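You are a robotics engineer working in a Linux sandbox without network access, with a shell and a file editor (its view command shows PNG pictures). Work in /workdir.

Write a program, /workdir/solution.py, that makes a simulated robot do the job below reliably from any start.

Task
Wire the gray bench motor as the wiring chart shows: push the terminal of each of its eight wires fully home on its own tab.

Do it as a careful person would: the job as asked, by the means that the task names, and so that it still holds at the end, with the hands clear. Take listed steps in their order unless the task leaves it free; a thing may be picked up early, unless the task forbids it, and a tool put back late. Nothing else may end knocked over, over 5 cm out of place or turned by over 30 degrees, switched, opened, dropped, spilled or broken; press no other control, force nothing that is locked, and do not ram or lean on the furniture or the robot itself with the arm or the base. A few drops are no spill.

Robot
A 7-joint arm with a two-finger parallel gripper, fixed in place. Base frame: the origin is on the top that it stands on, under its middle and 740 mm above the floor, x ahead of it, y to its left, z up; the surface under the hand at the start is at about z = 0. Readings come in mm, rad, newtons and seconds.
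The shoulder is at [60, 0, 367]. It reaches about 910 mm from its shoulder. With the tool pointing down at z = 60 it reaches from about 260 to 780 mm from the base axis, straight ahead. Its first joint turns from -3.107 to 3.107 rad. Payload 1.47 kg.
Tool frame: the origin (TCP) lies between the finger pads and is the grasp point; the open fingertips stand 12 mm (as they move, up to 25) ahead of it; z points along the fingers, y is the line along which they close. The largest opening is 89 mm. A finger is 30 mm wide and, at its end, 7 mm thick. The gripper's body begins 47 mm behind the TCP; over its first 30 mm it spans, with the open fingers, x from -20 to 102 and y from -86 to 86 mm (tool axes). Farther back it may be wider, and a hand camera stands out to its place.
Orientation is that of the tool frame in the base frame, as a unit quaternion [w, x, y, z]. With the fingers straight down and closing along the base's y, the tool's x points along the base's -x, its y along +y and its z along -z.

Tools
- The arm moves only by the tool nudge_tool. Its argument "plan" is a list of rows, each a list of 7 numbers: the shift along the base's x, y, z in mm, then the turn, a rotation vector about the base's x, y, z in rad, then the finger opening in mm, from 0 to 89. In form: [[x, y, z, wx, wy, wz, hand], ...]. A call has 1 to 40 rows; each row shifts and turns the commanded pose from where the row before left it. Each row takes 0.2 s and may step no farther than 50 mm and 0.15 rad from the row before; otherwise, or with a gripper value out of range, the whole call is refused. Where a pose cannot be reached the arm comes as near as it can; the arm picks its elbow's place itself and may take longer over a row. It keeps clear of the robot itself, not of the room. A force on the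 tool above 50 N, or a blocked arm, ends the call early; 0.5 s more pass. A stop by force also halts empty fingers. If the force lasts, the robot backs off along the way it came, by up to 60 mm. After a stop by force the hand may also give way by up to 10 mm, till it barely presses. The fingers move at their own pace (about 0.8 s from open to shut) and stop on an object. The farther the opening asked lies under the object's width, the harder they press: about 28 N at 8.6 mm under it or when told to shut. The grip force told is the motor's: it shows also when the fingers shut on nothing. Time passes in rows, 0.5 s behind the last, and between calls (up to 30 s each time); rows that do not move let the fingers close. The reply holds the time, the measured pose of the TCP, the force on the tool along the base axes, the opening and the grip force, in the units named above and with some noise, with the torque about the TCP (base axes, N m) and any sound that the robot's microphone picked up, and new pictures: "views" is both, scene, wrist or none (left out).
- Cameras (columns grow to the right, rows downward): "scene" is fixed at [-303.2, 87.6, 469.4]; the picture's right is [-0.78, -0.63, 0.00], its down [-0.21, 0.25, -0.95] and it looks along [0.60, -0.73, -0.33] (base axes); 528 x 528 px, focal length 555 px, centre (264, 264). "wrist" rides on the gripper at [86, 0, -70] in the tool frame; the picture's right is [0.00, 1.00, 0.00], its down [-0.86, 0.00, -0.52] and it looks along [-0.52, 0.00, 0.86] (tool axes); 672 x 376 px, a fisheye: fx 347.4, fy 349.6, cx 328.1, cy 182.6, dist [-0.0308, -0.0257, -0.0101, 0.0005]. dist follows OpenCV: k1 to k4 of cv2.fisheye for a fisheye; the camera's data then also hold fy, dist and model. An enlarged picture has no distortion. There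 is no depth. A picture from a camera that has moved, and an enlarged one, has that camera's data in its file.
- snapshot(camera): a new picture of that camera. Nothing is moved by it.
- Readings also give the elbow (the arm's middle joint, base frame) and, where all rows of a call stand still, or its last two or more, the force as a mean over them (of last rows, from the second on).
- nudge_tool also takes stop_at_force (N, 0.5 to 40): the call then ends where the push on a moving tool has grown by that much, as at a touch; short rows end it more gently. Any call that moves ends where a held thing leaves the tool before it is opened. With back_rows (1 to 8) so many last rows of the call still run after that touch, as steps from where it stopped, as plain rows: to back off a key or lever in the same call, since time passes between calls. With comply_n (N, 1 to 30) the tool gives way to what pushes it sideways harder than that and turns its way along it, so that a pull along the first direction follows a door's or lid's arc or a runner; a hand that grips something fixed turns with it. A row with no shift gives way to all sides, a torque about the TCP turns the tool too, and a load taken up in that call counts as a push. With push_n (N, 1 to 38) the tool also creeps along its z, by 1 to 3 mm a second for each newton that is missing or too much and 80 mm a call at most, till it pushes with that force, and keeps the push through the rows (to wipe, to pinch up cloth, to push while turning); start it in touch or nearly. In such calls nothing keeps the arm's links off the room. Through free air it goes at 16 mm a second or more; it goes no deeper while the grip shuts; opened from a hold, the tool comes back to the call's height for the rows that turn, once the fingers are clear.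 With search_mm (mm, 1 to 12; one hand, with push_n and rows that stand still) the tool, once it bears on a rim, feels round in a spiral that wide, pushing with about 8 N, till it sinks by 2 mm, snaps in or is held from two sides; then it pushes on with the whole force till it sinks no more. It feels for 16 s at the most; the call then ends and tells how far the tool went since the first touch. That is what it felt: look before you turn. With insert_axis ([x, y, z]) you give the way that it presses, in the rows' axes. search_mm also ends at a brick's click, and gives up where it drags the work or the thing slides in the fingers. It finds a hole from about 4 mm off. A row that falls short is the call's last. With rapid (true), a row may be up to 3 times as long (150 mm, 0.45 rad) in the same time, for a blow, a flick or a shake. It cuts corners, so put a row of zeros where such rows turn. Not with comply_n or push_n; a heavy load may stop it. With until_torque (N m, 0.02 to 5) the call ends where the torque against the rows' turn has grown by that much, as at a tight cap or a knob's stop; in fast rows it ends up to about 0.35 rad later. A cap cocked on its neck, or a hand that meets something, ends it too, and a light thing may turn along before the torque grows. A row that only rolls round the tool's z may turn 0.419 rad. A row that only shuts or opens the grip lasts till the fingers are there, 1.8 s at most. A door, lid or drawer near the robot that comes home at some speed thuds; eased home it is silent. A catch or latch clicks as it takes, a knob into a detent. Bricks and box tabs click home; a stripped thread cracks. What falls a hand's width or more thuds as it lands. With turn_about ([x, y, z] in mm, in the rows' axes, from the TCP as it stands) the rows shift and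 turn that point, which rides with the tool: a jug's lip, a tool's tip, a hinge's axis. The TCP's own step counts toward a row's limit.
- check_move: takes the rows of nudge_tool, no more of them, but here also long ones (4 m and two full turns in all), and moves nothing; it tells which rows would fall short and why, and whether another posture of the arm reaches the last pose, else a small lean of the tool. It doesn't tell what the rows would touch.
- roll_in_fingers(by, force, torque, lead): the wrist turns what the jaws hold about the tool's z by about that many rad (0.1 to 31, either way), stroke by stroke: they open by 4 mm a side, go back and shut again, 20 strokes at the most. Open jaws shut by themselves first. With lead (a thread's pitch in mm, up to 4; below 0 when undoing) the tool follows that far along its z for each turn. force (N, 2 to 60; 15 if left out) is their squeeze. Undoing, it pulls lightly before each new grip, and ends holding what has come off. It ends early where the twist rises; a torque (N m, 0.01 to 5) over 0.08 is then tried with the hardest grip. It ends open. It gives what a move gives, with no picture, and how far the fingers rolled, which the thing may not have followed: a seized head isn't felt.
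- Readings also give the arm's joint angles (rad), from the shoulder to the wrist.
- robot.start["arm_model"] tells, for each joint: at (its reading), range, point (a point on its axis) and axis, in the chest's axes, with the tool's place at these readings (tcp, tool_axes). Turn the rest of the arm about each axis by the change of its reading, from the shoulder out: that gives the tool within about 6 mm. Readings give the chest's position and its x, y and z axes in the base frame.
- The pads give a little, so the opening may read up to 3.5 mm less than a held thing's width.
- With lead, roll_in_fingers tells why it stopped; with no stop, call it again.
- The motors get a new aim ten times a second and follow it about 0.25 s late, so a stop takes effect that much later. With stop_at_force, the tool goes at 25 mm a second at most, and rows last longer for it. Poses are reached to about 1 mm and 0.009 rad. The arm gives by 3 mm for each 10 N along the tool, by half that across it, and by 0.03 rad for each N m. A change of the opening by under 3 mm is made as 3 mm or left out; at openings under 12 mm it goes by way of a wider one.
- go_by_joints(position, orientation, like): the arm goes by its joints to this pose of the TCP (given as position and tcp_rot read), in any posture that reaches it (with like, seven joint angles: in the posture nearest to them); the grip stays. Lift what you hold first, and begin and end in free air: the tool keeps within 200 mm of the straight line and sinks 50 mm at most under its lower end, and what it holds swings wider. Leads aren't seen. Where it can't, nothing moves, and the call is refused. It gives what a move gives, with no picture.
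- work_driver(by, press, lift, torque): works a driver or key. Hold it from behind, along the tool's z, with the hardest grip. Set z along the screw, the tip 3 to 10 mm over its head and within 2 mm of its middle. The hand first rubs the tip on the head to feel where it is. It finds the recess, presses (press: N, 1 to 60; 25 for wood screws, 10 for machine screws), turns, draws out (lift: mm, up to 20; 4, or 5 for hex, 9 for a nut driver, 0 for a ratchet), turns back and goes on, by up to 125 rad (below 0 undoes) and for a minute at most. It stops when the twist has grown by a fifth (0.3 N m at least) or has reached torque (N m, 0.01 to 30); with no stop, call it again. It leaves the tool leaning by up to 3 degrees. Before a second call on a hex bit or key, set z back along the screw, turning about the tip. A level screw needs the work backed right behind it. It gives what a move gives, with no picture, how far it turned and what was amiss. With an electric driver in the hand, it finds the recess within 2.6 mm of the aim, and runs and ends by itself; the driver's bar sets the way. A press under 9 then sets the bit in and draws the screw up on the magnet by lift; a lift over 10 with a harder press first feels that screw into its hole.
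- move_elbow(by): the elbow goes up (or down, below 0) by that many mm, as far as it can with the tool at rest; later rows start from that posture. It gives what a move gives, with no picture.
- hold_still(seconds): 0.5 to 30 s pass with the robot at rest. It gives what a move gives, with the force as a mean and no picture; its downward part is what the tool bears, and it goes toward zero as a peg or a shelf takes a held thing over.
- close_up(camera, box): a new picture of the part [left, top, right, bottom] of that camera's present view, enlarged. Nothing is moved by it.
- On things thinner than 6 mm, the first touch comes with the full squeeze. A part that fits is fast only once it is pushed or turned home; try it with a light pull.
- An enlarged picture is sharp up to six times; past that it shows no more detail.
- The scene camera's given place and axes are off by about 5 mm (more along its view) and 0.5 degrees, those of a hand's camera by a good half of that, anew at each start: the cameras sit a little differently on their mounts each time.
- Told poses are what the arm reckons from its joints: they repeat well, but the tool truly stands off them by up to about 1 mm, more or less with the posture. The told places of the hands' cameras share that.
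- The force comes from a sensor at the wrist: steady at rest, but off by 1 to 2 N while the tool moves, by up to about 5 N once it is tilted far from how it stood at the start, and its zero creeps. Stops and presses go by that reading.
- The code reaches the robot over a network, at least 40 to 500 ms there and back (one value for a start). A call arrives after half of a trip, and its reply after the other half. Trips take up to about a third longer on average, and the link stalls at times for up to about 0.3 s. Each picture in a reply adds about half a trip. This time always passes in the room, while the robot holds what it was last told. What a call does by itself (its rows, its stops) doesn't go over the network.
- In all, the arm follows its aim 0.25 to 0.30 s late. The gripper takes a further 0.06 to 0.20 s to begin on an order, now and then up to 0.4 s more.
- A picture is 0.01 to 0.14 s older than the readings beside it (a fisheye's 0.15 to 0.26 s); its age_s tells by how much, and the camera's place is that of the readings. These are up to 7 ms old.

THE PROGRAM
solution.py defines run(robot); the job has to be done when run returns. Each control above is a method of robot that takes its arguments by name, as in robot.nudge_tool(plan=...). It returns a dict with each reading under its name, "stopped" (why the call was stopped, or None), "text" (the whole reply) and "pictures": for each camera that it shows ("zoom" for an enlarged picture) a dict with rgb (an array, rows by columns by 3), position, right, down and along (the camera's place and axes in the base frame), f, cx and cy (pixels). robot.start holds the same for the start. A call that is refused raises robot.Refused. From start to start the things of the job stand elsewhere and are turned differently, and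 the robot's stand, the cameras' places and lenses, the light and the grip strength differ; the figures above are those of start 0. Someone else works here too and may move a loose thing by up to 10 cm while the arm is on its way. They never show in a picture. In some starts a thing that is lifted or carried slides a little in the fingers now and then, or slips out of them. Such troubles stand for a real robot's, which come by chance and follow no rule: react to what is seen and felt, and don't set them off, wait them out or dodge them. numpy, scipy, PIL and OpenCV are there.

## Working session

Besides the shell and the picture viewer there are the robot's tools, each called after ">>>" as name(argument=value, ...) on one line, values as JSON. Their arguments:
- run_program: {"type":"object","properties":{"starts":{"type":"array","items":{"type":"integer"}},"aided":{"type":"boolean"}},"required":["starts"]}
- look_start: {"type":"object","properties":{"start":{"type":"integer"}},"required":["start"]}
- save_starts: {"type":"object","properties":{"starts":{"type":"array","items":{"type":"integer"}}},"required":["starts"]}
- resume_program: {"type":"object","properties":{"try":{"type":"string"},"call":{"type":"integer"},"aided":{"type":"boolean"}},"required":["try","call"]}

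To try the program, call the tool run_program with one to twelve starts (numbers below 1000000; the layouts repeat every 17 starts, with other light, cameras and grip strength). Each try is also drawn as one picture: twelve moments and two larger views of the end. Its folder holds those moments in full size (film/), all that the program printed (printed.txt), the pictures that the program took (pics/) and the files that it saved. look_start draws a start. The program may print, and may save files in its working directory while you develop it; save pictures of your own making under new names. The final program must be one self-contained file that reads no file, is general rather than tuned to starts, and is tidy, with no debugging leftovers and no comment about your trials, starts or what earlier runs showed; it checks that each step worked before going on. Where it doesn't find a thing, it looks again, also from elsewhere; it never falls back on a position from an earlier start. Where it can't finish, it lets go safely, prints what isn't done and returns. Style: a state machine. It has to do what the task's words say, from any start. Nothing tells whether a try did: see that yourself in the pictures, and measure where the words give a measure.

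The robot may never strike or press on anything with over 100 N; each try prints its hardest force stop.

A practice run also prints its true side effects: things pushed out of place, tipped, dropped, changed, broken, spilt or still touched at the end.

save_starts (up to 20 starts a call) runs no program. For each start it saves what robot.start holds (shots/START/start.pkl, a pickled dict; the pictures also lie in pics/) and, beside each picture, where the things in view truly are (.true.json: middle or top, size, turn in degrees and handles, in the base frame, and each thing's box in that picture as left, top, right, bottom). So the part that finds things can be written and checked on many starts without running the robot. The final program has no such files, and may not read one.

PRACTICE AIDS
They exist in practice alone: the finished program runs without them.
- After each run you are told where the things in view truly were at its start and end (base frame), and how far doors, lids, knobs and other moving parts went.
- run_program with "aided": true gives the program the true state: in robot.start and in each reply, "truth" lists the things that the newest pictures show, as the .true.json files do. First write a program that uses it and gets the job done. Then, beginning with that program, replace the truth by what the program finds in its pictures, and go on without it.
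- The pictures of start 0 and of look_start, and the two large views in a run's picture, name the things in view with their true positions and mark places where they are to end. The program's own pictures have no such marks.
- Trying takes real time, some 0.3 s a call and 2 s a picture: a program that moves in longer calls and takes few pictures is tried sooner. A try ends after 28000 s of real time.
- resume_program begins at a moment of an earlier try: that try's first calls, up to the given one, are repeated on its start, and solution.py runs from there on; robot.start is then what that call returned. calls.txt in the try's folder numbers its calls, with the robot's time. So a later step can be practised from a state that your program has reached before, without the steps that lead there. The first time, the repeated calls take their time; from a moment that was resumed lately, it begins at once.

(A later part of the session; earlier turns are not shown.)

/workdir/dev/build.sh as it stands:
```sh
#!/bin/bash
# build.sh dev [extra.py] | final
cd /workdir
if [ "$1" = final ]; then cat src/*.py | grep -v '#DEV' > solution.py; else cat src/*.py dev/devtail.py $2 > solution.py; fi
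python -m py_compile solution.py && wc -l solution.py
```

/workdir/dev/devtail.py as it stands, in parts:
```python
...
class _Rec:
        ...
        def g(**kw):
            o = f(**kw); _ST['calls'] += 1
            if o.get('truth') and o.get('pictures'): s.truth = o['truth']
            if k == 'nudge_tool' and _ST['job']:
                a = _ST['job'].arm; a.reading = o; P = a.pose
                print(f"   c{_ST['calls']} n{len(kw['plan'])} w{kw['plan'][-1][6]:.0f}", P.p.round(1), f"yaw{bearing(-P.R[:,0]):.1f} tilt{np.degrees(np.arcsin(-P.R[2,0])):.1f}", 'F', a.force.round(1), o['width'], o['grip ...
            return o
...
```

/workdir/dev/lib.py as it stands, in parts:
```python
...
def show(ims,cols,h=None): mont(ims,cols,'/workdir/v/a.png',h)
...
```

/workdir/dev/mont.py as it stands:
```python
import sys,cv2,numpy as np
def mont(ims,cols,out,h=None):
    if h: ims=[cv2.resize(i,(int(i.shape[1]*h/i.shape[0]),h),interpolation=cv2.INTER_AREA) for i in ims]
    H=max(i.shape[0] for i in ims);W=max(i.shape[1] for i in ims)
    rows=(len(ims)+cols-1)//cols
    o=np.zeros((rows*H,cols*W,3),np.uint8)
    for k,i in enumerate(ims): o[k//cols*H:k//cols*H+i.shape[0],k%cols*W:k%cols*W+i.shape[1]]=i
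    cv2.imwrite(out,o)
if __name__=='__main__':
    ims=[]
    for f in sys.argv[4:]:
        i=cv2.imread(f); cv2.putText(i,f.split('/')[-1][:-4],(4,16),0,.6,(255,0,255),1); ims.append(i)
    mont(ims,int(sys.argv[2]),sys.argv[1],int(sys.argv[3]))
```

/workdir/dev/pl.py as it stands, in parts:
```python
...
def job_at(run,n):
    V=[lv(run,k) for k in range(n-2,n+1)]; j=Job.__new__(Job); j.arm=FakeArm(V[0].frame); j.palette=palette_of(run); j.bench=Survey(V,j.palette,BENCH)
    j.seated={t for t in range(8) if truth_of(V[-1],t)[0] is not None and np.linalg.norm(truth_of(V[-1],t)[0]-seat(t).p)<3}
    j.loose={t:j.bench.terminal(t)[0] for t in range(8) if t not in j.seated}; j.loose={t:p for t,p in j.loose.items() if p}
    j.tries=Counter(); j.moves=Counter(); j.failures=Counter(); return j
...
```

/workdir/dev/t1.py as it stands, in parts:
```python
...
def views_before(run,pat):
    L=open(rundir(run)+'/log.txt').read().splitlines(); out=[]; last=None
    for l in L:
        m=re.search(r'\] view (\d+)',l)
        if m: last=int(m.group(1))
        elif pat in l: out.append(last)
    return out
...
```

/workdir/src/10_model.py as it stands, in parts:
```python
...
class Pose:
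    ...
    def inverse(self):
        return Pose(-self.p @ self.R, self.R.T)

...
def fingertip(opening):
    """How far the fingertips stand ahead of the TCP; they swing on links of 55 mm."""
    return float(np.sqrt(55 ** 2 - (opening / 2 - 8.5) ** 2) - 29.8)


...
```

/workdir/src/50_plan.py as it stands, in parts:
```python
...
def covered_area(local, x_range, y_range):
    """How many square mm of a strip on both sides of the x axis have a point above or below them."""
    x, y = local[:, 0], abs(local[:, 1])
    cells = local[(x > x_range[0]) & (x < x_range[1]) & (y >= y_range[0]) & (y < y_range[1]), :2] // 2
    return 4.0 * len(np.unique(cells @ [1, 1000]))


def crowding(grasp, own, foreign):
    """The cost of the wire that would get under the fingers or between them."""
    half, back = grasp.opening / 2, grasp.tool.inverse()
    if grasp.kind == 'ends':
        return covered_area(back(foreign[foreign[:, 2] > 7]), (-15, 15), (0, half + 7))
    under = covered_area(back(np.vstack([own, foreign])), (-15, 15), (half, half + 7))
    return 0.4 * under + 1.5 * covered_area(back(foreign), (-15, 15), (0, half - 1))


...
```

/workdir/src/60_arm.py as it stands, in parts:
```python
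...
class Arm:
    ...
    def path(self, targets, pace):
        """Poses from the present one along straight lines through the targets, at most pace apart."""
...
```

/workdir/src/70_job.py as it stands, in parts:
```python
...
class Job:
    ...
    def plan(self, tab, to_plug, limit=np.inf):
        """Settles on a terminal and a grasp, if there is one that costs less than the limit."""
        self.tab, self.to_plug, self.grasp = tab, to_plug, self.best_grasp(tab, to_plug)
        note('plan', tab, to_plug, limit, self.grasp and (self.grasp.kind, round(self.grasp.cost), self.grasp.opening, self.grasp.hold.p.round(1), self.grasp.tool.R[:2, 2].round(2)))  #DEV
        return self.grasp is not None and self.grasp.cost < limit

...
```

```bash
cd /workdir; cat src/20_motor.py src/30_colours.py src/40_terminals.py
```

```text
# ---------------------------------------------------------------- finding the motor

def wire_fans(views):
    """Places on the table where thin lines of several wire colours lie together, the likeliest first."""
    cell, cells = 15.0, 120
    seen = np.zeros((3, cells, cells), np.float32)
    for view in views:
        rgb = cv2.GaussianBlur(view.rgb.astype(np.float32), (0, 0), 0.6) + 8
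        for channel, lead in enumerate((1.9, 1.12, 1.35)):
            mask = (rgb[..., channel] > lead * np.delete(rgb, channel, 2).max(2)).astype(np.uint8)
            wide = cv2.dilate(cv2.erode(mask, disc(3)), disc(12))
            places = view.on_level(np.argwhere(mask > wide)[:, ::-1] + 0.5, 2.0)
            index = np.floor(places[:, :2] / cell + cells / 2).astype(int)
            index = index[((index >= 0) & (index < cells)).all(1)]
            seen[channel, index[:, 1], index[:, 0]] = 1
    nearby = [cv2.filter2D(layer, -1, disc(150 / cell).astype(np.float32)) for layer in seen]
    score = cv2.GaussianBlur(np.prod(np.clip(nearby, 0.5, np.reshape([8, 40, 30], (3, 1, 1))), axis=0), (0, 0), 3)
    places = (peaks(score, 12, 20, 3) - cells / 2) * cell
    return [place for place in places if 250 < np.linalg.norm(place) < 760]


def brassiness(view):
    rgb = view.rgb.astype(np.float32)
    return (rgb[..., 0] + rgb[..., 1]) / 2 - rgb[..., 2]


def brass_spots(view, scale):
    """How much each pixel looks like the middle of a brass piece of a tab's size."""
    smooth = cv2.GaussianBlur(brassiness(view), (0, 0), 2.2 * scale)
    size = 2 * int(7.5 * scale) + 1
    spots = cv2.morphologyEx(smooth, cv2.MORPH_TOPHAT, np.ones((size, size), np.uint8))
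    return np.where(view.covered(view.hand()), 0, spots).astype(np.float32)


def find_board(view):
    """The motor frame from the pattern of the tabs in a picture taken from above, or None."""
    scale = view.picture['f'] / (view.camera.p[2] - TABS[:, 2].mean())
    spots = peaks(brass_spots(view, scale), 8 * scale, 14, 90)
    best, best_score = None, 5.0
    for left, right in ((0, 3), (0, 2), (1, 3), (4, 6), (5, 7)):
        places = view.on_level(spots, TABS[left, 2])
        spans = np.linalg.norm(places[:, None] - places[None], axis=2)
        for i, j in np.argwhere(abs(spans / (TABS[left, 1] - TABS[right, 1]) - 1) < 0.07):
            R = turn('z', bearing(places[i] - places[j]) - 90)
            frame = Pose((places[i] + places[j] - R @ (TAB_MIDDLES[left] + TAB_MIDDLES[right])) / 2, R)
            if frame.inverse()(view.camera.p)[0] > -20:
                continue
            misses = np.linalg.norm(view.project(frame(TAB_MIDDLES))[:, None] - spots, axis=2).min(1) / scale
            score = np.exp(-(misses / 3.5) ** 2).sum()
            if score > best_score:
                best, best_score = frame, score
    note('find_board', round(best_score, 2), len(spots))  #DEV
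    return best


class Calibration:
    """Fits the motor frame and the error of the wrist camera's mount to the outlines of tabs and fingers."""

    SOLIDS = [shape + foot for foot in TABS for shape in (TAB_PLATE, TAB_BLADE)]
    # Expected sizes of the unknowns: frame shift and turn, mount shift and turn, swelling of outlines.
    SPREAD = np.array([30, 30, 0.3, 0.001, 0.001, 0.2, 4, 4, 6, 0.015, 0.015, 0.015, 0.3])

    def __init__(self, frame):
        self.first_guess = frame
        self.unknowns = np.zeros(13)
        self.told, self.edges, self.fingers = [], [], []

    @property
    def frame(self):
        return self.first_guess.varied(self.unknowns[:6])

    @property
    def mount(self):
        return self.unknowns[6:12]

    def _corrected(self, told):
        back = self.frame.inverse()
        return View(told.picture, back @ told.camera.varied(self.mount), back @ told.tool, told.opening)

    def _measure(self, told, reach, shift=0.0):
        view = self._corrected(told)
        points, normals = outline(view, self.SOLIDS, [TAB_STRAP, *view.hand()], gap=2.0)
        scale = view.scale(TABS.mean(0))
        pixels, slope = falling_edges(brassiness(view), view.project(points) + shift, normals, reach * scale)
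        sharp = slope > 6
        return points[sharp], normals[sharp] / scale, pixels[sharp]

    def _misses(self, unknowns):
        back = self.first_guess.varied(unknowns[:6]).inverse()
        return [edge_misses(told, back @ told.camera.varied(unknowns[6:12]), *edges) + unknowns[12]
                for told, edges in zip(self.told, self.edges)]

    def _solve(self):
        def residuals(unknowns):
            fingers = [4 * softened(edge_misses(told, told.camera.varied(unknowns[6:12]), *edges), 0.3)
                       for told, edges in self.fingers]
            return np.concatenate([*(softened(misses, 0.15) for misses in self._misses(unknowns)),
                                   *fingers, unknowns / self.SPREAD])
        self.unknowns = least_squares(residuals, self.unknowns, x_scale=self.SPREAD, max_nfev=25).x

    def add_board(self, told):
        """Takes in a view, posed as the robot told it; returns whether the tabs were found in it."""
        view = self._corrected(told)
        scale = view.scale(TABS.mean(0))
        steps = np.arange(-16, 16.1, 0.5) * scale
        shifts = np.stack(np.meshgrid(steps, steps), -1).reshape(-1, 1, 2)
        match = np.sqrt(sample(brass_spots(view, scale), view.project(TAB_MIDDLES) + shifts)).sum(1)
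        before = self.unknowns
        self.told.append(told)
        self.edges.append(self._measure(told, 2.0, shifts[match.argmax()]))
        for reach in (1.2, 0.6):
            self._solve()
            self.edges[-1] = self._measure(told, reach)
        self._solve()
        misses = abs(self._misses(self.unknowns)[-1])
        note('calib', len(misses), np.round([np.median(abs(m)) for m in self._misses(self.unknowns)], 3), np.round(self.unknowns * np.r_[1, 1, 1, 57.3, 57.3, 57.3, 1, 1, 1, 57.3, 57.3, 57.3, 1], 2))  #DEV
        if (misses < 0.25).sum() > max(60, 0.6 * len(misses)):
            return True
        del self.told[-1], self.edges[-1]
        self.unknowns = before
        return False

    def add_fingers(self, told):
        """Takes in a view of the nearly shut fingers before the table; returns whether their edges were found."""
        told = View(told.picture, told.tool.inverse() @ told.camera, opening=told.opening)
        half = told.opening / 2
        flanks = [([15, side * (half + 7.2), z], [side, 0]) for side in (1, -1) for z in np.linspace(14, 20, 12)]
        tips = [([15, side * (half + y), 23.7], [0, -1]) for side in (1, -1) for y in np.linspace(3.8, 5.8, 12)]
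        points, normals = (np.array(part, float) for part in zip(*flanks, *tips))
        scale = told.scale(points[0])
        pixels, slope = falling_edges(-told.rgb.mean(2), told.project(points, told.camera.varied(self.mount)),
                                      normals, 1.8 * scale)
        sharp = slope > 5
        self.fingers.append((told, (points[sharp], normals[sharp] / scale, pixels[sharp])))
        self._solve()
        note('fingers', sharp.sum(), edge_misses(told, told.camera.varied(self.mount), *self.fingers[-1][1])[::6], np.round([np.median(abs(m)) for m in self._misses(self.unknowns)], 3), np.round(self.unknowns * np.r_[1, 1, 1, 57.3, 57.3, 57.3, 1, 1, 1, 57.3, 57.3, 57.3, 1], 2))  #DEV
        return sharp.mean() > 0.5


# ---------------------------------------------------------------- the chart and its colours

def read_swatches(view):
    """The paper's colour and those of the chart's eight patches in the order of TABS, or None."""
    smooth = cv2.GaussianBlur(view.rgb.astype(np.float32), (0, 0), 1.0)
    contrast = cv2.morphologyEx(smooth, cv2.MORPH_GRADIENT, disc(1)).max(2)
    count, labels, stats, middles = cv2.connectedComponentsWithStats((contrast < 12).astype(np.uint8), connectivity=4)
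    patches = []
    for label in np.nonzero((stats[:, 4] > 600) & (stats[:, 4] < 12000))[0]:
        sides = cv2.minAreaRect(np.argwhere(labels == label).astype(np.float32))[1]
        if stats[label, 4] > 0.85 * sides[0] * sides[1] and max(sides) < 1.7 * min(sides):
            patches.append(label)
    patches = [label for label in patches if 0.6 < stats[label, 4] / np.median(stats[patches, 4]) < 1.6]
    if len(patches) != len(TABS):
        return None
    rays = view.rays(middles[patches])
    leftward, upward = (rays[:, 1:] / rays[:, :1]).T
    order = [k for row in np.argsort(upward).reshape(2, 4) for k in sorted(row, key=lambda k: -leftward[k])]
    inside = np.isin(labels, patches).astype(np.uint8)
    paper = np.median(smooth[cv2.dilate(inside, disc(12)) > cv2.dilate(inside, disc(5))], axis=0)
    return paper, np.array([np.median(smooth[labels == patches[k]], axis=0) for k in order])


class Palette:
    """Tells for each pixel whose tab's colour it has."""

    TABLE = len(TABS)

    def __init__(self, paper, swatches, table):
        self.white = paper / paper.mean()
        paints, table = swatches / paper * 190, table / self.white
        shades = [(self.TABLE, table * light * [warmth, 1, 1 / warmth])
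                  for light in (0.2, 0.3, 0.45, 0.6, 0.8, 1.0, 1.3) for warmth in (0.97, 1.01, 1.05)]
        shades += [(self.TABLE, np.hypot(table, glare)) for glare in (70, 110)]
        for tab, paint in enumerate(paints):
            looks = [np.hypot(paint, gloss) for gloss in (0, 25, 45, 65)]
            looks += [paint * light * [warmth, 1, 1 / warmth] for light in (0.5, 0.7, 1.0) for warmth in (1.0, 1.1)]
            looks += [np.sqrt(np.maximum(paint ** 2 - 45 ** 2, 0.3 * paint ** 2)) * light for light in (0.75, 1.0, 1.25)]
            shades += [(tab, look * share + 0.8 * table * (1 - share)) for look in looks for share in (1.0, 0.8, 0.6)]
        self.owners = np.array([owner for owner, _ in shades], np.uint8)
        self.tree = cKDTree(self._tones(np.array([shade for _, shade in shades])))
        self.vivid = np.nonzero(np.linalg.norm(self._tones(paints)[:, :2], axis=1) > 0.65)[0]
        self.dark = np.nonzero(paints.max(1) < 135)[0]

    @staticmethod
    def _tones(rgb):
        level = np.log(rgb + 12)
        return np.stack([level[..., 0] - level[..., 1], level[..., 2] - level[..., 1], 0.3 * level.max(-1)], -1)

    @lru_cache(maxsize=8)
    def labels(self, view):
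        smooth = cv2.GaussianBlur(view.rgb.astype(np.float32), (0, 0), 0.8)
        labels = self.owners[self.tree.query(self._tones(smooth / self.white))[1]]
        # The blurred rim of a vivid thing looks like one of the dull colours.
        vivid = np.isin(labels, self.vivid).astype(np.uint8)
        labels[cv2.dilate(vivid, disc(2)) > vivid] = self.TABLE
        return labels

    def masks(self, view, tab, scale):
        """The pixels of a tab's colour, made whole where another wire runs across, and those of the other colours."""
        labels = self.labels(view)
        own, foreign = (labels == tab).astype(np.uint8), ((labels != tab) & (labels != self.TABLE)).astype(np.uint8)
        own |= foreign & cv2.morphologyEx(own, cv2.MORPH_CLOSE, disc(2.5 * scale))
        own = cv2.morphologyEx(own, cv2.MORPH_CLOSE, disc(0.9 * scale))
        return own, foreign & ~own


# ---------------------------------------------------------------- finding terminals and wires

class Contours:
    """The edges in one view, whatever their colours."""

    def __init__(self, view, near):
        self.view, self.scale = view, view.scale(near)
        self.figure = 1.6 * np.log(cv2.GaussianBlur(view.rgb.astype(np.float32), (0, 0), 1.2) + 25)

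    def edges(self, pose, reach):
        """The terminal's outline in its own frame, its normals, and where and how sharply the picture has it."""
        points, normals = outline(self.view, [pose(SLEEVE), pose(BARREL)], self.view.hand(), 0.6 * self.scale)
        pixels, slope = falling_edges(self.figure, self.view.project(points), normals, reach * self.scale)
        return pose.inverse()(points), normals / self.scale, pixels, slope > 0.035

    def agreement(self, pose):
        """The share of the terminal's outline that is in the picture."""
        points, _, pixels, sharp = self.edges(pose, 1.0)
        close = np.linalg.norm(self.view.project(pose(points)) - pixels, axis=1) < 1.0 + 0.3 * self.scale
        return (close & sharp).sum() / max(len(close), 40)


class Silhouette(Contours):
    """The pixels of one colour in one view."""

    def __init__(self, view, near, palette, tab):
        super().__init__(view, near)
        own, foreign = palette.masks(view, tab, self.scale)
        self.mask = cv2.GaussianBlur(own.astype(np.float32), (0, 0), 1.0)
        self.foreign = cv2.morphologyEx(foreign, cv2.MORPH_OPEN, disc(0.7 * self.scale))
        # The shaded sides of a dark thing show no colour, so its outline is taken from the brightness.
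        self.figure = view.rgb[..., 1].astype(np.float32) / -90 if tab in palette.dark else self.mask

    def edges(self, pose, reach):
        """The outline as far as no other wire hides it."""
        edges = super().edges(pose, reach)
        shown = sample(self.foreign, self.view.project(pose(edges[0]))) < 0.5
        return [part[shown] for part in edges]

    def agreement(self, pose):
        """The share of the terminal's outline that is in the picture, times the share that has its colour."""
        inside = pose([[x, y, 0] for x in (1, 4, 7, 10) for y in (-2, 2)] + [[x, 0, 0] for x in (-8, -5)])
        colour = sample(np.maximum(self.mask, 0.6 * self.foreign), self.view.project(inside))
        return super().agreement(pose) * colour.mean()


# How far a fit may go from its guess: shifts, then turns (rad), along the terminal's own axes.
ANY_POSE = np.array([20, 20, 20, 1.0, 1.0, 1.0])
LYING_POSE = np.array([20, 20, 0.02, 0.002, 0.002, 1.0])
RAISED_POSE = np.array([20, 20, 0.05, 0.02, 0.05, 1.0])
HELD_POSE = np.array([3, 1.0, 1.0, 0.3, 0.3, 0.1])


def fit_terminal(silhouettes, guess, spread, reaches=(3.0, 2.0, 1.2, 0.8)):
    """The pose near the guess that fits the silhouettes best, and how well it agrees with them (0 to 1)."""
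    unknowns, spread = np.zeros(7), np.r_[spread, 0.7]
    for reach in reaches:
        edges = [silhouette.edges(guess.varied(unknowns), reach) for silhouette in silhouettes]

        def residuals(values):
            back = guess.varied(values).inverse()
            misses = [edge_misses(seen.view, back @ seen.view.camera, *edge)[sharp] + values[6] / seen.scale
                      for seen, (*edge, sharp) in zip(silhouettes, edges)]
            return np.r_[softened(np.concatenate(misses), reach / 4), 0.5 * values / spread]
        unknowns = least_squares(residuals, unknowns, x_scale=[1, 1, 1, 0.1, 0.1, 0.1, 1], max_nfev=12).x
    pose = guess.varied(unknowns)
    return pose, float(np.mean([silhouette.agreement(pose) for silhouette in silhouettes]))


def lying(place, heading):
    """The pose of a terminal flat on the table."""
    return Pose([place[0], place[1], HALF_HEIGHT], turn('z', heading))


def attitude(terminal):
    """A terminal's heading, the rise of its mouth, and its roll; upside down is as good as upright."""
    heading, dip, roll = Rotation.from_matrix(terminal.R).as_euler('ZYX', degrees=True)
    return heading, -dip, wrapped(2 * roll) / 2


def is_flat(terminal):
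    """Whether a fitted pose differs from lying flat by no more than the fit's noise."""
    _, rise, roll = attitude(terminal)
    return abs(rise) < 4.5 and abs(roll) < 12 and terminal.p[2] < HALF_HEIGHT + 2.6


class Survey:
    """What lies on a stretch of bench: the places that have one colour in all of several views."""

    STEP = 2.0
    # Points that a terminal with the start of its wire covers, and points beside it that stay free.
    COVERED = [[x, y, 0] for x in (0, 5, 11) for y in (-3.5, 3.5)] + [[x, 0, 0] for x in range(-21, -2, 3)]
    FREE = [[x, y, 0] for x in (-12, -8) for y in (-6.5, 6.5)] + [[x, y, 0] for x in (18, 21) for y in (-3, 0, 3)]

    def __init__(self, views, palette, region):
        self.views, self.palette = views, palette
        spans = [np.arange(low, high, self.STEP) for low, high in zip(region[0], [*region[-1][:2], 106])]
        self.grid = np.stack(np.meshgrid(*spans, indexing='ij'), -1) + self.STEP / 2
        colours, sightings = np.full(self.grid.shape[:3], 255, np.uint8), 0
        for view in views:
            masks = [palette.masks(view, tab, view.scale(region.mean(0)))[0] for tab in range(len(TABS))]
            bits = sum(cv2.dilate(mask, disc(1)) << tab for tab, mask in enumerate(masks))
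            bits[view.covered(view.hand() + [corners(box) for box in MOTOR_BOXES], 6)] = 255
            pixels = np.clip(view.project(self.grid) + 1, 0, [view.width + 1, view.height + 1]).astype(int)
            bits = np.pad(bits, 1, constant_values=255)[pixels[..., 1], pixels[..., 0]]
            colours, sightings = colours & bits, sightings + (bits != 255)
        self.filled = [((colours >> tab) & 1 == 1) & (sightings >= 2) for tab in range(len(TABS))]
        self.points = [self.grid[filled] for filled in self.filled]

    def narrow(self, view):
        """Drops the places that a further view shows to be empty."""
        shown = (self.palette.labels(view) != Palette.TABLE) | view.covered(view.hand(), 6)
        self.points = [points[sample(shown, view.project(points), 1.0) > 0] for points in self.points]

    def terminal(self, tab):
        """The pose of the loose terminal of this tab's colour, or None, and how well the pictures agree with it."""
        bulk = ndimage.uniform_filter(self.filled[tab].astype(np.float32), (5, 5, 3))
        best, best_agreement = None, 0.4
        for _ in range(4):
            if bulk.max() < 0.5:
                break
            thickest = self.grid[np.unravel_index(bulk.argmax(), bulk.shape)]
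            lump = np.linalg.norm(self.grid - thickest, axis=-1) < 12
            sleeve = self.grid[lump & (bulk > 0.85 * bulk.max())].mean(0)
            bulk[lump] = 0
            silhouettes = [Silhouette(view, sleeve, self.palette, tab) for view in self.views]
            for guess, spread, handicap in self._guesses(silhouettes, sleeve):
                pose, agreement = fit_terminal(silhouettes, guess, spread)
                if agreement - handicap > best_agreement:
                    best, best_agreement = pose, agreement - handicap
                if best_agreement > 0.72:
                    return best, best_agreement
        return best, best_agreement

    def _guesses(self, silhouettes, sleeve):
        """Rough poses of a terminal whose sleeve is about here, each with the freedom and handicap of its fit."""
        def likeliest(places, pitches):
            turns = [turn('z', heading) @ turn('y', pitch) for heading in range(0, 360, 10) for pitch in pitches]
            poses = [Pose(place, R) @ Pose([-5, 0, 0]) for place in places for R in turns]
            points = np.array([pose(self.COVERED + self.FREE) for pose in poses])
            shown = sum(sample(silhouette.mask, silhouette.view.project(points)) for silhouette in silhouettes)
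            return poses[int(np.argmax(shown @ np.r_[np.ones(len(self.COVERED)), -np.ones(len(self.FREE))]))]

        if sleeve[2] < 10:
            yield likeliest(lattice((-6, 6, -6, 6, 0, 0), 3) + [*sleeve[:2], HALF_HEIGHT], [0]), LYING_POSE, 0.0
        raised = likeliest(lattice((-3, 3, -3, 3, 0, 0), 3) + sleeve, [0, -25, 25, 50, 75])
        for roll in (0, 60, -60):
            yield raised @ Pose(R=turn('x', roll)), ANY_POSE, 0.2

    def refine(self, tab, terminal, view):
        """A terminal's pose from a further, closer view, or None if it is no longer there."""
        silhouettes = [Silhouette(seen, terminal.p, self.palette, tab) for seen in (*self.views, view)]
        free, free_overall = fit_terminal(silhouettes, terminal, ANY_POSE)
        flat, flat_overall = fit_terminal(silhouettes, lying(free.p, attitude(free)[0]), LYING_POSE)
        pose, agreement = fit_terminal(silhouettes[-1:], flat, LYING_POSE)
        raised, raised_agreement = fit_terminal(silhouettes[-1:], free, RAISED_POSE)
        note('close look', pose.p, np.round(attitude(pose)[0], 1), pose.p - terminal.p, np.round([agreement, flat_overall], 2), 'free', raised.p, np.round(attitude(raised)), np.round([raised_agreement, free_overall], 2))  #DEV
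        if not is_flat(free) and raised_agreement + free_overall / 2 > agreement + flat_overall / 2 + 0.03:
            pose, agreement = raised, raised_agreement
        return pose if agreement > 0.4 else None


def measure_hold(view, hold):
    """How a terminal that should be at this pose in the tool frame really sits there, or None if it is not seen."""
    guess = view.tool @ hold
    contours = [Contours(view, guess.p)]
    fits = [fit_terminal(contours, guess @ Pose([slid, 0, 0], turn('y', pitch)), HELD_POSE, (1.5, 1.0, 0.6))
            for slid in (0, -2.5, 2.5, -5, 5) for pitch in (0, -15, 15)]
    pose, agreement = max(fits, key=lambda fit: fit[1] - 0.02 * np.linalg.norm(fit[0].p - guess.p))
    note('agreement', round(agreement, 2), np.round(attitude(pose), 1), np.round(attitude(guess), 1))  #DEV
    return view.tool.inverse() @ pose if agreement > 0.55 else None
```

```bash
cd /workdir; cat dev/pl.py dev/lib.py dev/t1.py dev/sv2.py dev/e_common.py
```

```text
import sys; sys.path.insert(0,'/workdir/dev')
from sv2 import *
import time
class FakeArm(Arm):
    def __init__(s,frame): s.frame=frame
def job_at(run,n):
    V=[lv(run,k) for k in range(n-2,n+1)]; j=Job.__new__(Job); j.arm=FakeArm(V[0].frame); j.palette=palette_of(run); j.bench=Survey(V,j.palette,BENCH)
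    j.seated={t for t in range(8) if truth_of(V[-1],t)[0] is not None and np.linalg.norm(truth_of(V[-1],t)[0]-seat(t).p)<3}
    j.loose={t:j.bench.terminal(t)[0] for t in range(8) if t not in j.seated}; j.loose={t:p for t,p in j.loose.items() if p}
    j.tries=Counter(); j.moves=Counter(); j.failures=Counter(); return j
if __name__=='__main__':
    for run in sys.argv[1:]:
        j=job_at(run,views_before(run,'loose {')[0]); print(run)
        for t in WIRING_ORDER:
            t0=time.time(); T=j.loose[t]; g=j.best_grasp(t,True); free=lies_free(T,t,obstacles(j.wired_before(t)),(0,5,-5)); u=under_loops(T)
            print(' ',NAMES[t],T.p[:2].round(),g and (round(g.cost),g.opening,g.hold.p.round(1),g.tool.R[:2,2].round(2)),free,round(u),round(time.time()-t0,1))
            if not g or t>3 and (not free or u>0):
                j.plan(t,False); j.hold=j.grasp.hold; j.resting_tool(); print('    ',round(time.time()-t0,1))
import glob,sys,pickle,json
sys.path.insert(0,'/workdir/dev')
from mont import mont
def note(*a): print(*a)
for _f in sorted(glob.glob('/workdir/src/[0-8]*.py')): exec(compile(open(_f).read(),_f,'exec'))
np.set_printoptions(suppress=True,precision=2,linewidth=170)
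def cam_pose(c): return Pose(c['position'],np.stack([c['right'],c['down'],c['along']],1))
def true_frame(things):
    T={t['name']:t for t in things}
    w=np.array(max(T['white motor wire']['corners'],key=lambda p:p[2])); r=np.array(max(T['yellow motor wire']['corners'],key=lambda p:p[2]))
    H=round((bearing(w-r)-90)/90)*90; R=turn('z',H); o=w-R@[4.5,82.5,0]; o[2]=0
    return Pose(o,R)
def things(s):
    L=[]
    for f in glob.glob(f'/workdir/shots/{s%17}/pics/*.true.json'): L+=json.load(open(f))['things']
    return L
def rundir(r): return glob.glob(f'/workdir/runs/{r}')[0]
def lv(run,n):
    d=pickle.load(open(f'{rundir(run)}/v{n:03d}.pkl','rb')); v=View(d['picture'],Pose(*d['camera']),Pose(*d['tool']),d['opening']); v.frame=Pose(*d['frame']); v.mount=d['mount']; v.truth=d['truth']; return v
def bgr(v): return np.ascontiguousarray(v.rgb[...,::-1])
def dots(im,px,col=(255,0,255),r=0):
    for p in np.reshape(px,(-1,2)): cv2.circle(im,(int(p[0]),int(p[1])),r,col,-1)
    return im
def label(im,t): cv2.putText(im,str(t),(4,24),0,.9,(255,0,255),2); return im
def show(ims,cols,h=None): mont(ims,cols,'/workdir/v/a.png',h)
NAMES='yellow brown red orange black white blue green'.split()
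COLS=np.array([(0,220,220),(40,60,120),(0,0,255),(0,140,255),(0,0,0),(255,255,255),(255,0,0),(0,180,0),(170,170,170)],np.uint8)
def paint(l): return COLS[l]
def plan(S):
    im=np.full((672,672,3),170,np.uint8)
    for k,P in enumerate(S.points):
        c=tuple(int(x) for x in COLS[k]); dots(im,np.stack([336+2*P[:,1],460+2*P[:,0]],1),c,1); dots(im,np.stack([336+2*P[:,1],668-2*P[:,2]],1),c,1)
    return im
import sys; sys.path.insert(0,'/workdir/dev')
from lib import *
import re
def views_before(run,pat):
    L=open(rundir(run)+'/log.txt').read().splitlines(); out=[]; last=None
    for l in L:
        m=re.search(r'\] view (\d+)',l)
        if m: last=int(m.group(1))
        elif pat in l: out.append(last)
    return out
if __name__=='__main__':
    run=sys.argv[1]; ns=views_before(run,sys.argv[2])
    show([label(bgr(lv(run,n)),n) for n in ns],int(sys.argv[3]),int(sys.argv[4]))
import sys; sys.path.insert(0,'/workdir/dev')
from lib import *
from t1 import views_before
from multiprocessing import Pool
def palette_of(run):
    n=views_before(run,'== survey')[0]; m=views_before(run,'== read_chart')[0]
    return Palette(*read_swatches(lv(run,n)),np.median(lv(run,m).rgb.reshape(-1,3),axis=0))
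def truth_of(v,tab):
    t=[t for t in v.truth if t['name']==NAMES[tab]+' spade terminal']
    return (v.frame.inverse()(t[0]['centre']),t[0]) if t else (None,None)
def one(a):
    run,n=a; V=[lv(run,k) for k in range(n-2,n+1)]; S=Survey(V,palette_of(run),BENCH); out=[]; ag=[]
    for tab in range(8):
        p,t=truth_of(V[-1],tab)
        if p is None: continue
        seated=np.linalg.norm(p-seat(tab).p)<3
        g,S.agreement=S.terminal(tab)
        if seated:
            if g and np.linalg.norm(g.p-p)>6: out.append(f'{run[4:]} v{n} {tab} GHOST {g.p.round()} {np.round(attitude(g))} {S.agreement:.2f}')
        elif not g: out.append(f'{run[4:]} v{n} {tab} MISSED {p.round()} t{t["tilt"]}')
        elif np.linalg.norm(g.p-p)>3.5 or abs(attitude(g)[2])>15 and t['foot_top_z'][1]<8: out.append(f'{run[4:]} v{n} {tab} OFF {p.round()} {g.p.round()} {np.round(attitude(g))} {S.agreement:.2f}')
        else: ag.append(S.agreement)
    return out,ag
if __name__=='__main__':
    step=int(sys.argv[1]); jobs=[(r,n) for r in sys.argv[2:] for n in views_before(r,'loose {')[::step]]
    A=[]
    for o,ag in Pool(2).imap(one,jobs):
        A+=ag
        for l in o: print(l)
    print(len(A),np.percentile(A,[0,2,10,50,90]))

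def t_all(j):
    j.robot.snapshot(camera='wrist'); return {t['name']:t for t in j.robot.truth}
def t_frame(j):
    T={t['name']:t for t in j.robot.truth}
    w=np.array(max(T['white motor wire']['corners'],key=lambda p:p[2])); r=np.array(max(T['yellow motor wire']['corners'],key=lambda p:p[2]))
    H=round((bearing(w-r)-90)/90)*90; R=turn('z',H); o=w-R@[4.5,82.5,0]; o[2]=0
    return Pose(o,R)
def t_term(j,T,name,near):
    t=T[name+' spade terminal']; p=j.arm.frame.inverse()(t['centre']); h=t['yaw']+90-bearing(j.arm.frame.R[:,0]); h=wrapped(2*h,2*near)/2
    return Pose(p,turn('z',h)),f"({p[0]:.0f},{p[1]:.0f},{p[2]:.0f}) h{h:.0f} t{t['tilt']} top{t['foot_top_z'][1]:.0f}"
```

```bash
cd /workdir; python - <<'E'
import re
s=open('src/50_plan.py').read()
s=s.replace("""        return covered_area(back(foreign[foreign[:, 2] > 7]), (-15, 15), (0, half + 7))
""","""        local = back(foreign[foreign[:, 2] > 7])
        return 0.6 * covered_area(local[local[:, 2] < fingertip(grasp.opening) - 2], (-15, 15), (0, half + 7))
""")
open('src/50_plan.py','w').write(s)
E
OMP_NUM_THREADS=1 python dev/pl.py 016_start15 016_start4 2>&1 | cut -c1-200; dev/build.sh dev
```

```text
016_start15
  red [-25. -78.] None False 37 0.1
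plan 2 False inf ('ends', 385, 35.0, array([10.6,  0. , 24. ]), array([ 0.41, -0.01]))
rest [-58.  -96.    3.3] 90
     0.5
  orange [-80. -51.] (1, np.int64(17), array([-12. ,   0. ,  22.3]), array([0., 0.])) True 55 0.0
  brown [-111.  -38.] (1, np.int64(17), array([-12. ,   0. ,  22.3]), array([0., 0.])) True 26 0.0
  yellow [-177.  -20.] (0, np.int64(17), array([-12. ,  -0. ,  22.3]), array([0., 0.])) True -39 0.0
  white [-47.  41.] None False 13 0.1
plan 5 False inf ('ends', 70, 35.0, array([10.6,  0. , 24. ]), array([0.4 , 0.05]))
rest [-88.   54.    3.3] -98
     0.5
  black [-121.   57.] (1, np.int64(17), array([ 7.5,  0. , 22.3]), array([0., 0.])) True -36 0.0
  blue [-138.  -86.] (10, np.int64(17), array([-7.5,  0. , 22.3]), array([0., 0.])) True -10 0.0
  green [-169.   45.] (1, np.int64(17), array([ 7.5, -0. , 22.3]), array([0., 0.])) True -61 0.0
016_start4
  red [-26. -83.] None False 35 0.0
plan 2 False inf ('ends', 311, 35.0, array([10.4,  0. , 24. ]), array([0.5 , 0.01]))
rest [-52.  -48.    3.3] 60
     0.4
  orange [-82. -27.] (1, np.int64(17), array([-12. ,  -0. ,  22.3]), array([0., 0.])) True 50 0.0
  brown [-102.  -79.] (1, np.int64(17), array([-12. ,   0. ,  22.3]), array([0., 0.])) True 28 0.0
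  yellow [-206.  -50.] (0, np.int64(17), array([-12. ,  -0. ,  22.3]), array([0., 0.])) True -70 0.0
  white [-79.  34.] (13, np.int64(19), array([ 7.5, -0. , 22.3]), array([0., 0.])) True 7 0.0
plan 5 False inf ('sides', 13, np.int64(19), array([ 4.5, -0. , 22.3]), array([0., 0.]))
rest [-124.    36.     3.3] -98
     0.5
  black [-102.   86.] (7, np.int64(17), array([ 7.5, -0. , 22.3]), array([0., 0.])) True -48 0.0
  blue [-144.  -49.] (2, np.int64(17), array([-7.5,  0. , 22.3]), array([0., 0.])) True -8 0.0
  green [-151.   75.] (1, np.int64(17), array([ 7.5, -0. , 22.3]), array([0., 0.])) True -68 0.0
1335 solution.py
```

```bash
cd /workdir; cat > /tmp/a.py <<'E'
import sys; sys.path.insert(0,'/workdir/dev')
from pl import *
run='016_start15'
n=views_before(run,'loose {')[0]
j=job_at(run,n)
j.plan(2,False); g=j.grasp
for k,P in enumerate(j.bench.points):
    if k==2: continue
    P=P[P[:,2]>7]; L=g.tool.inverse()(P); m=(L[:,2]<fingertip(35)-2)&(abs(L[:,0])<15)&(abs(L[:,1])<24.5)
    if m.sum(): print(NAMES[k],m.sum(),P[m].min(0),P[m].max(0))
show([bgr(lv(run,n-2)),bgr(lv(run,n)),plan(j.bench)],3,600)
E
python /tmp/a.py
```

```text
plan 2 False inf ('ends', 385, 35.0, array([10.6,  0. , 24. ]), array([ 0.41, -0.01]))
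yellow 81 [ -17. -101.   21.] [ -7. -89.  39.]
brown 137 [-51. -99.  17.] [ -9. -63.  93.]
orange 141 [ -35. -101.    9.] [ -9. -75.  61.]
blue 63 [ -21. -101.   21.] [ -9. -85.  39.]
```

View /workdir/v/a.png

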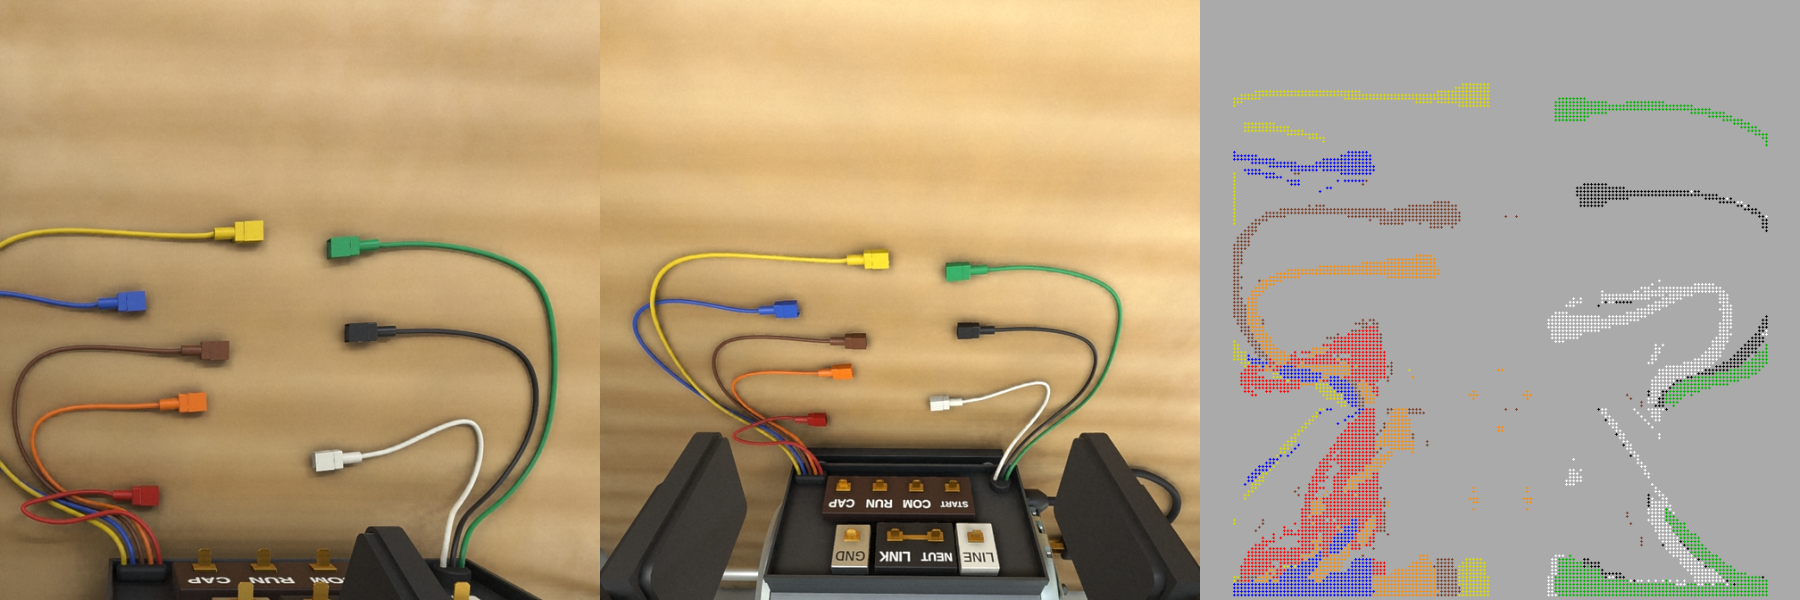

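```bash
cd /workdir; sed -i 's/return 0.6 \* covered_area(local\[/return 0.2 * covered_area(local[/' src/50_plan.py; dev/build.sh dev
```

```text
1335 solution.py
```

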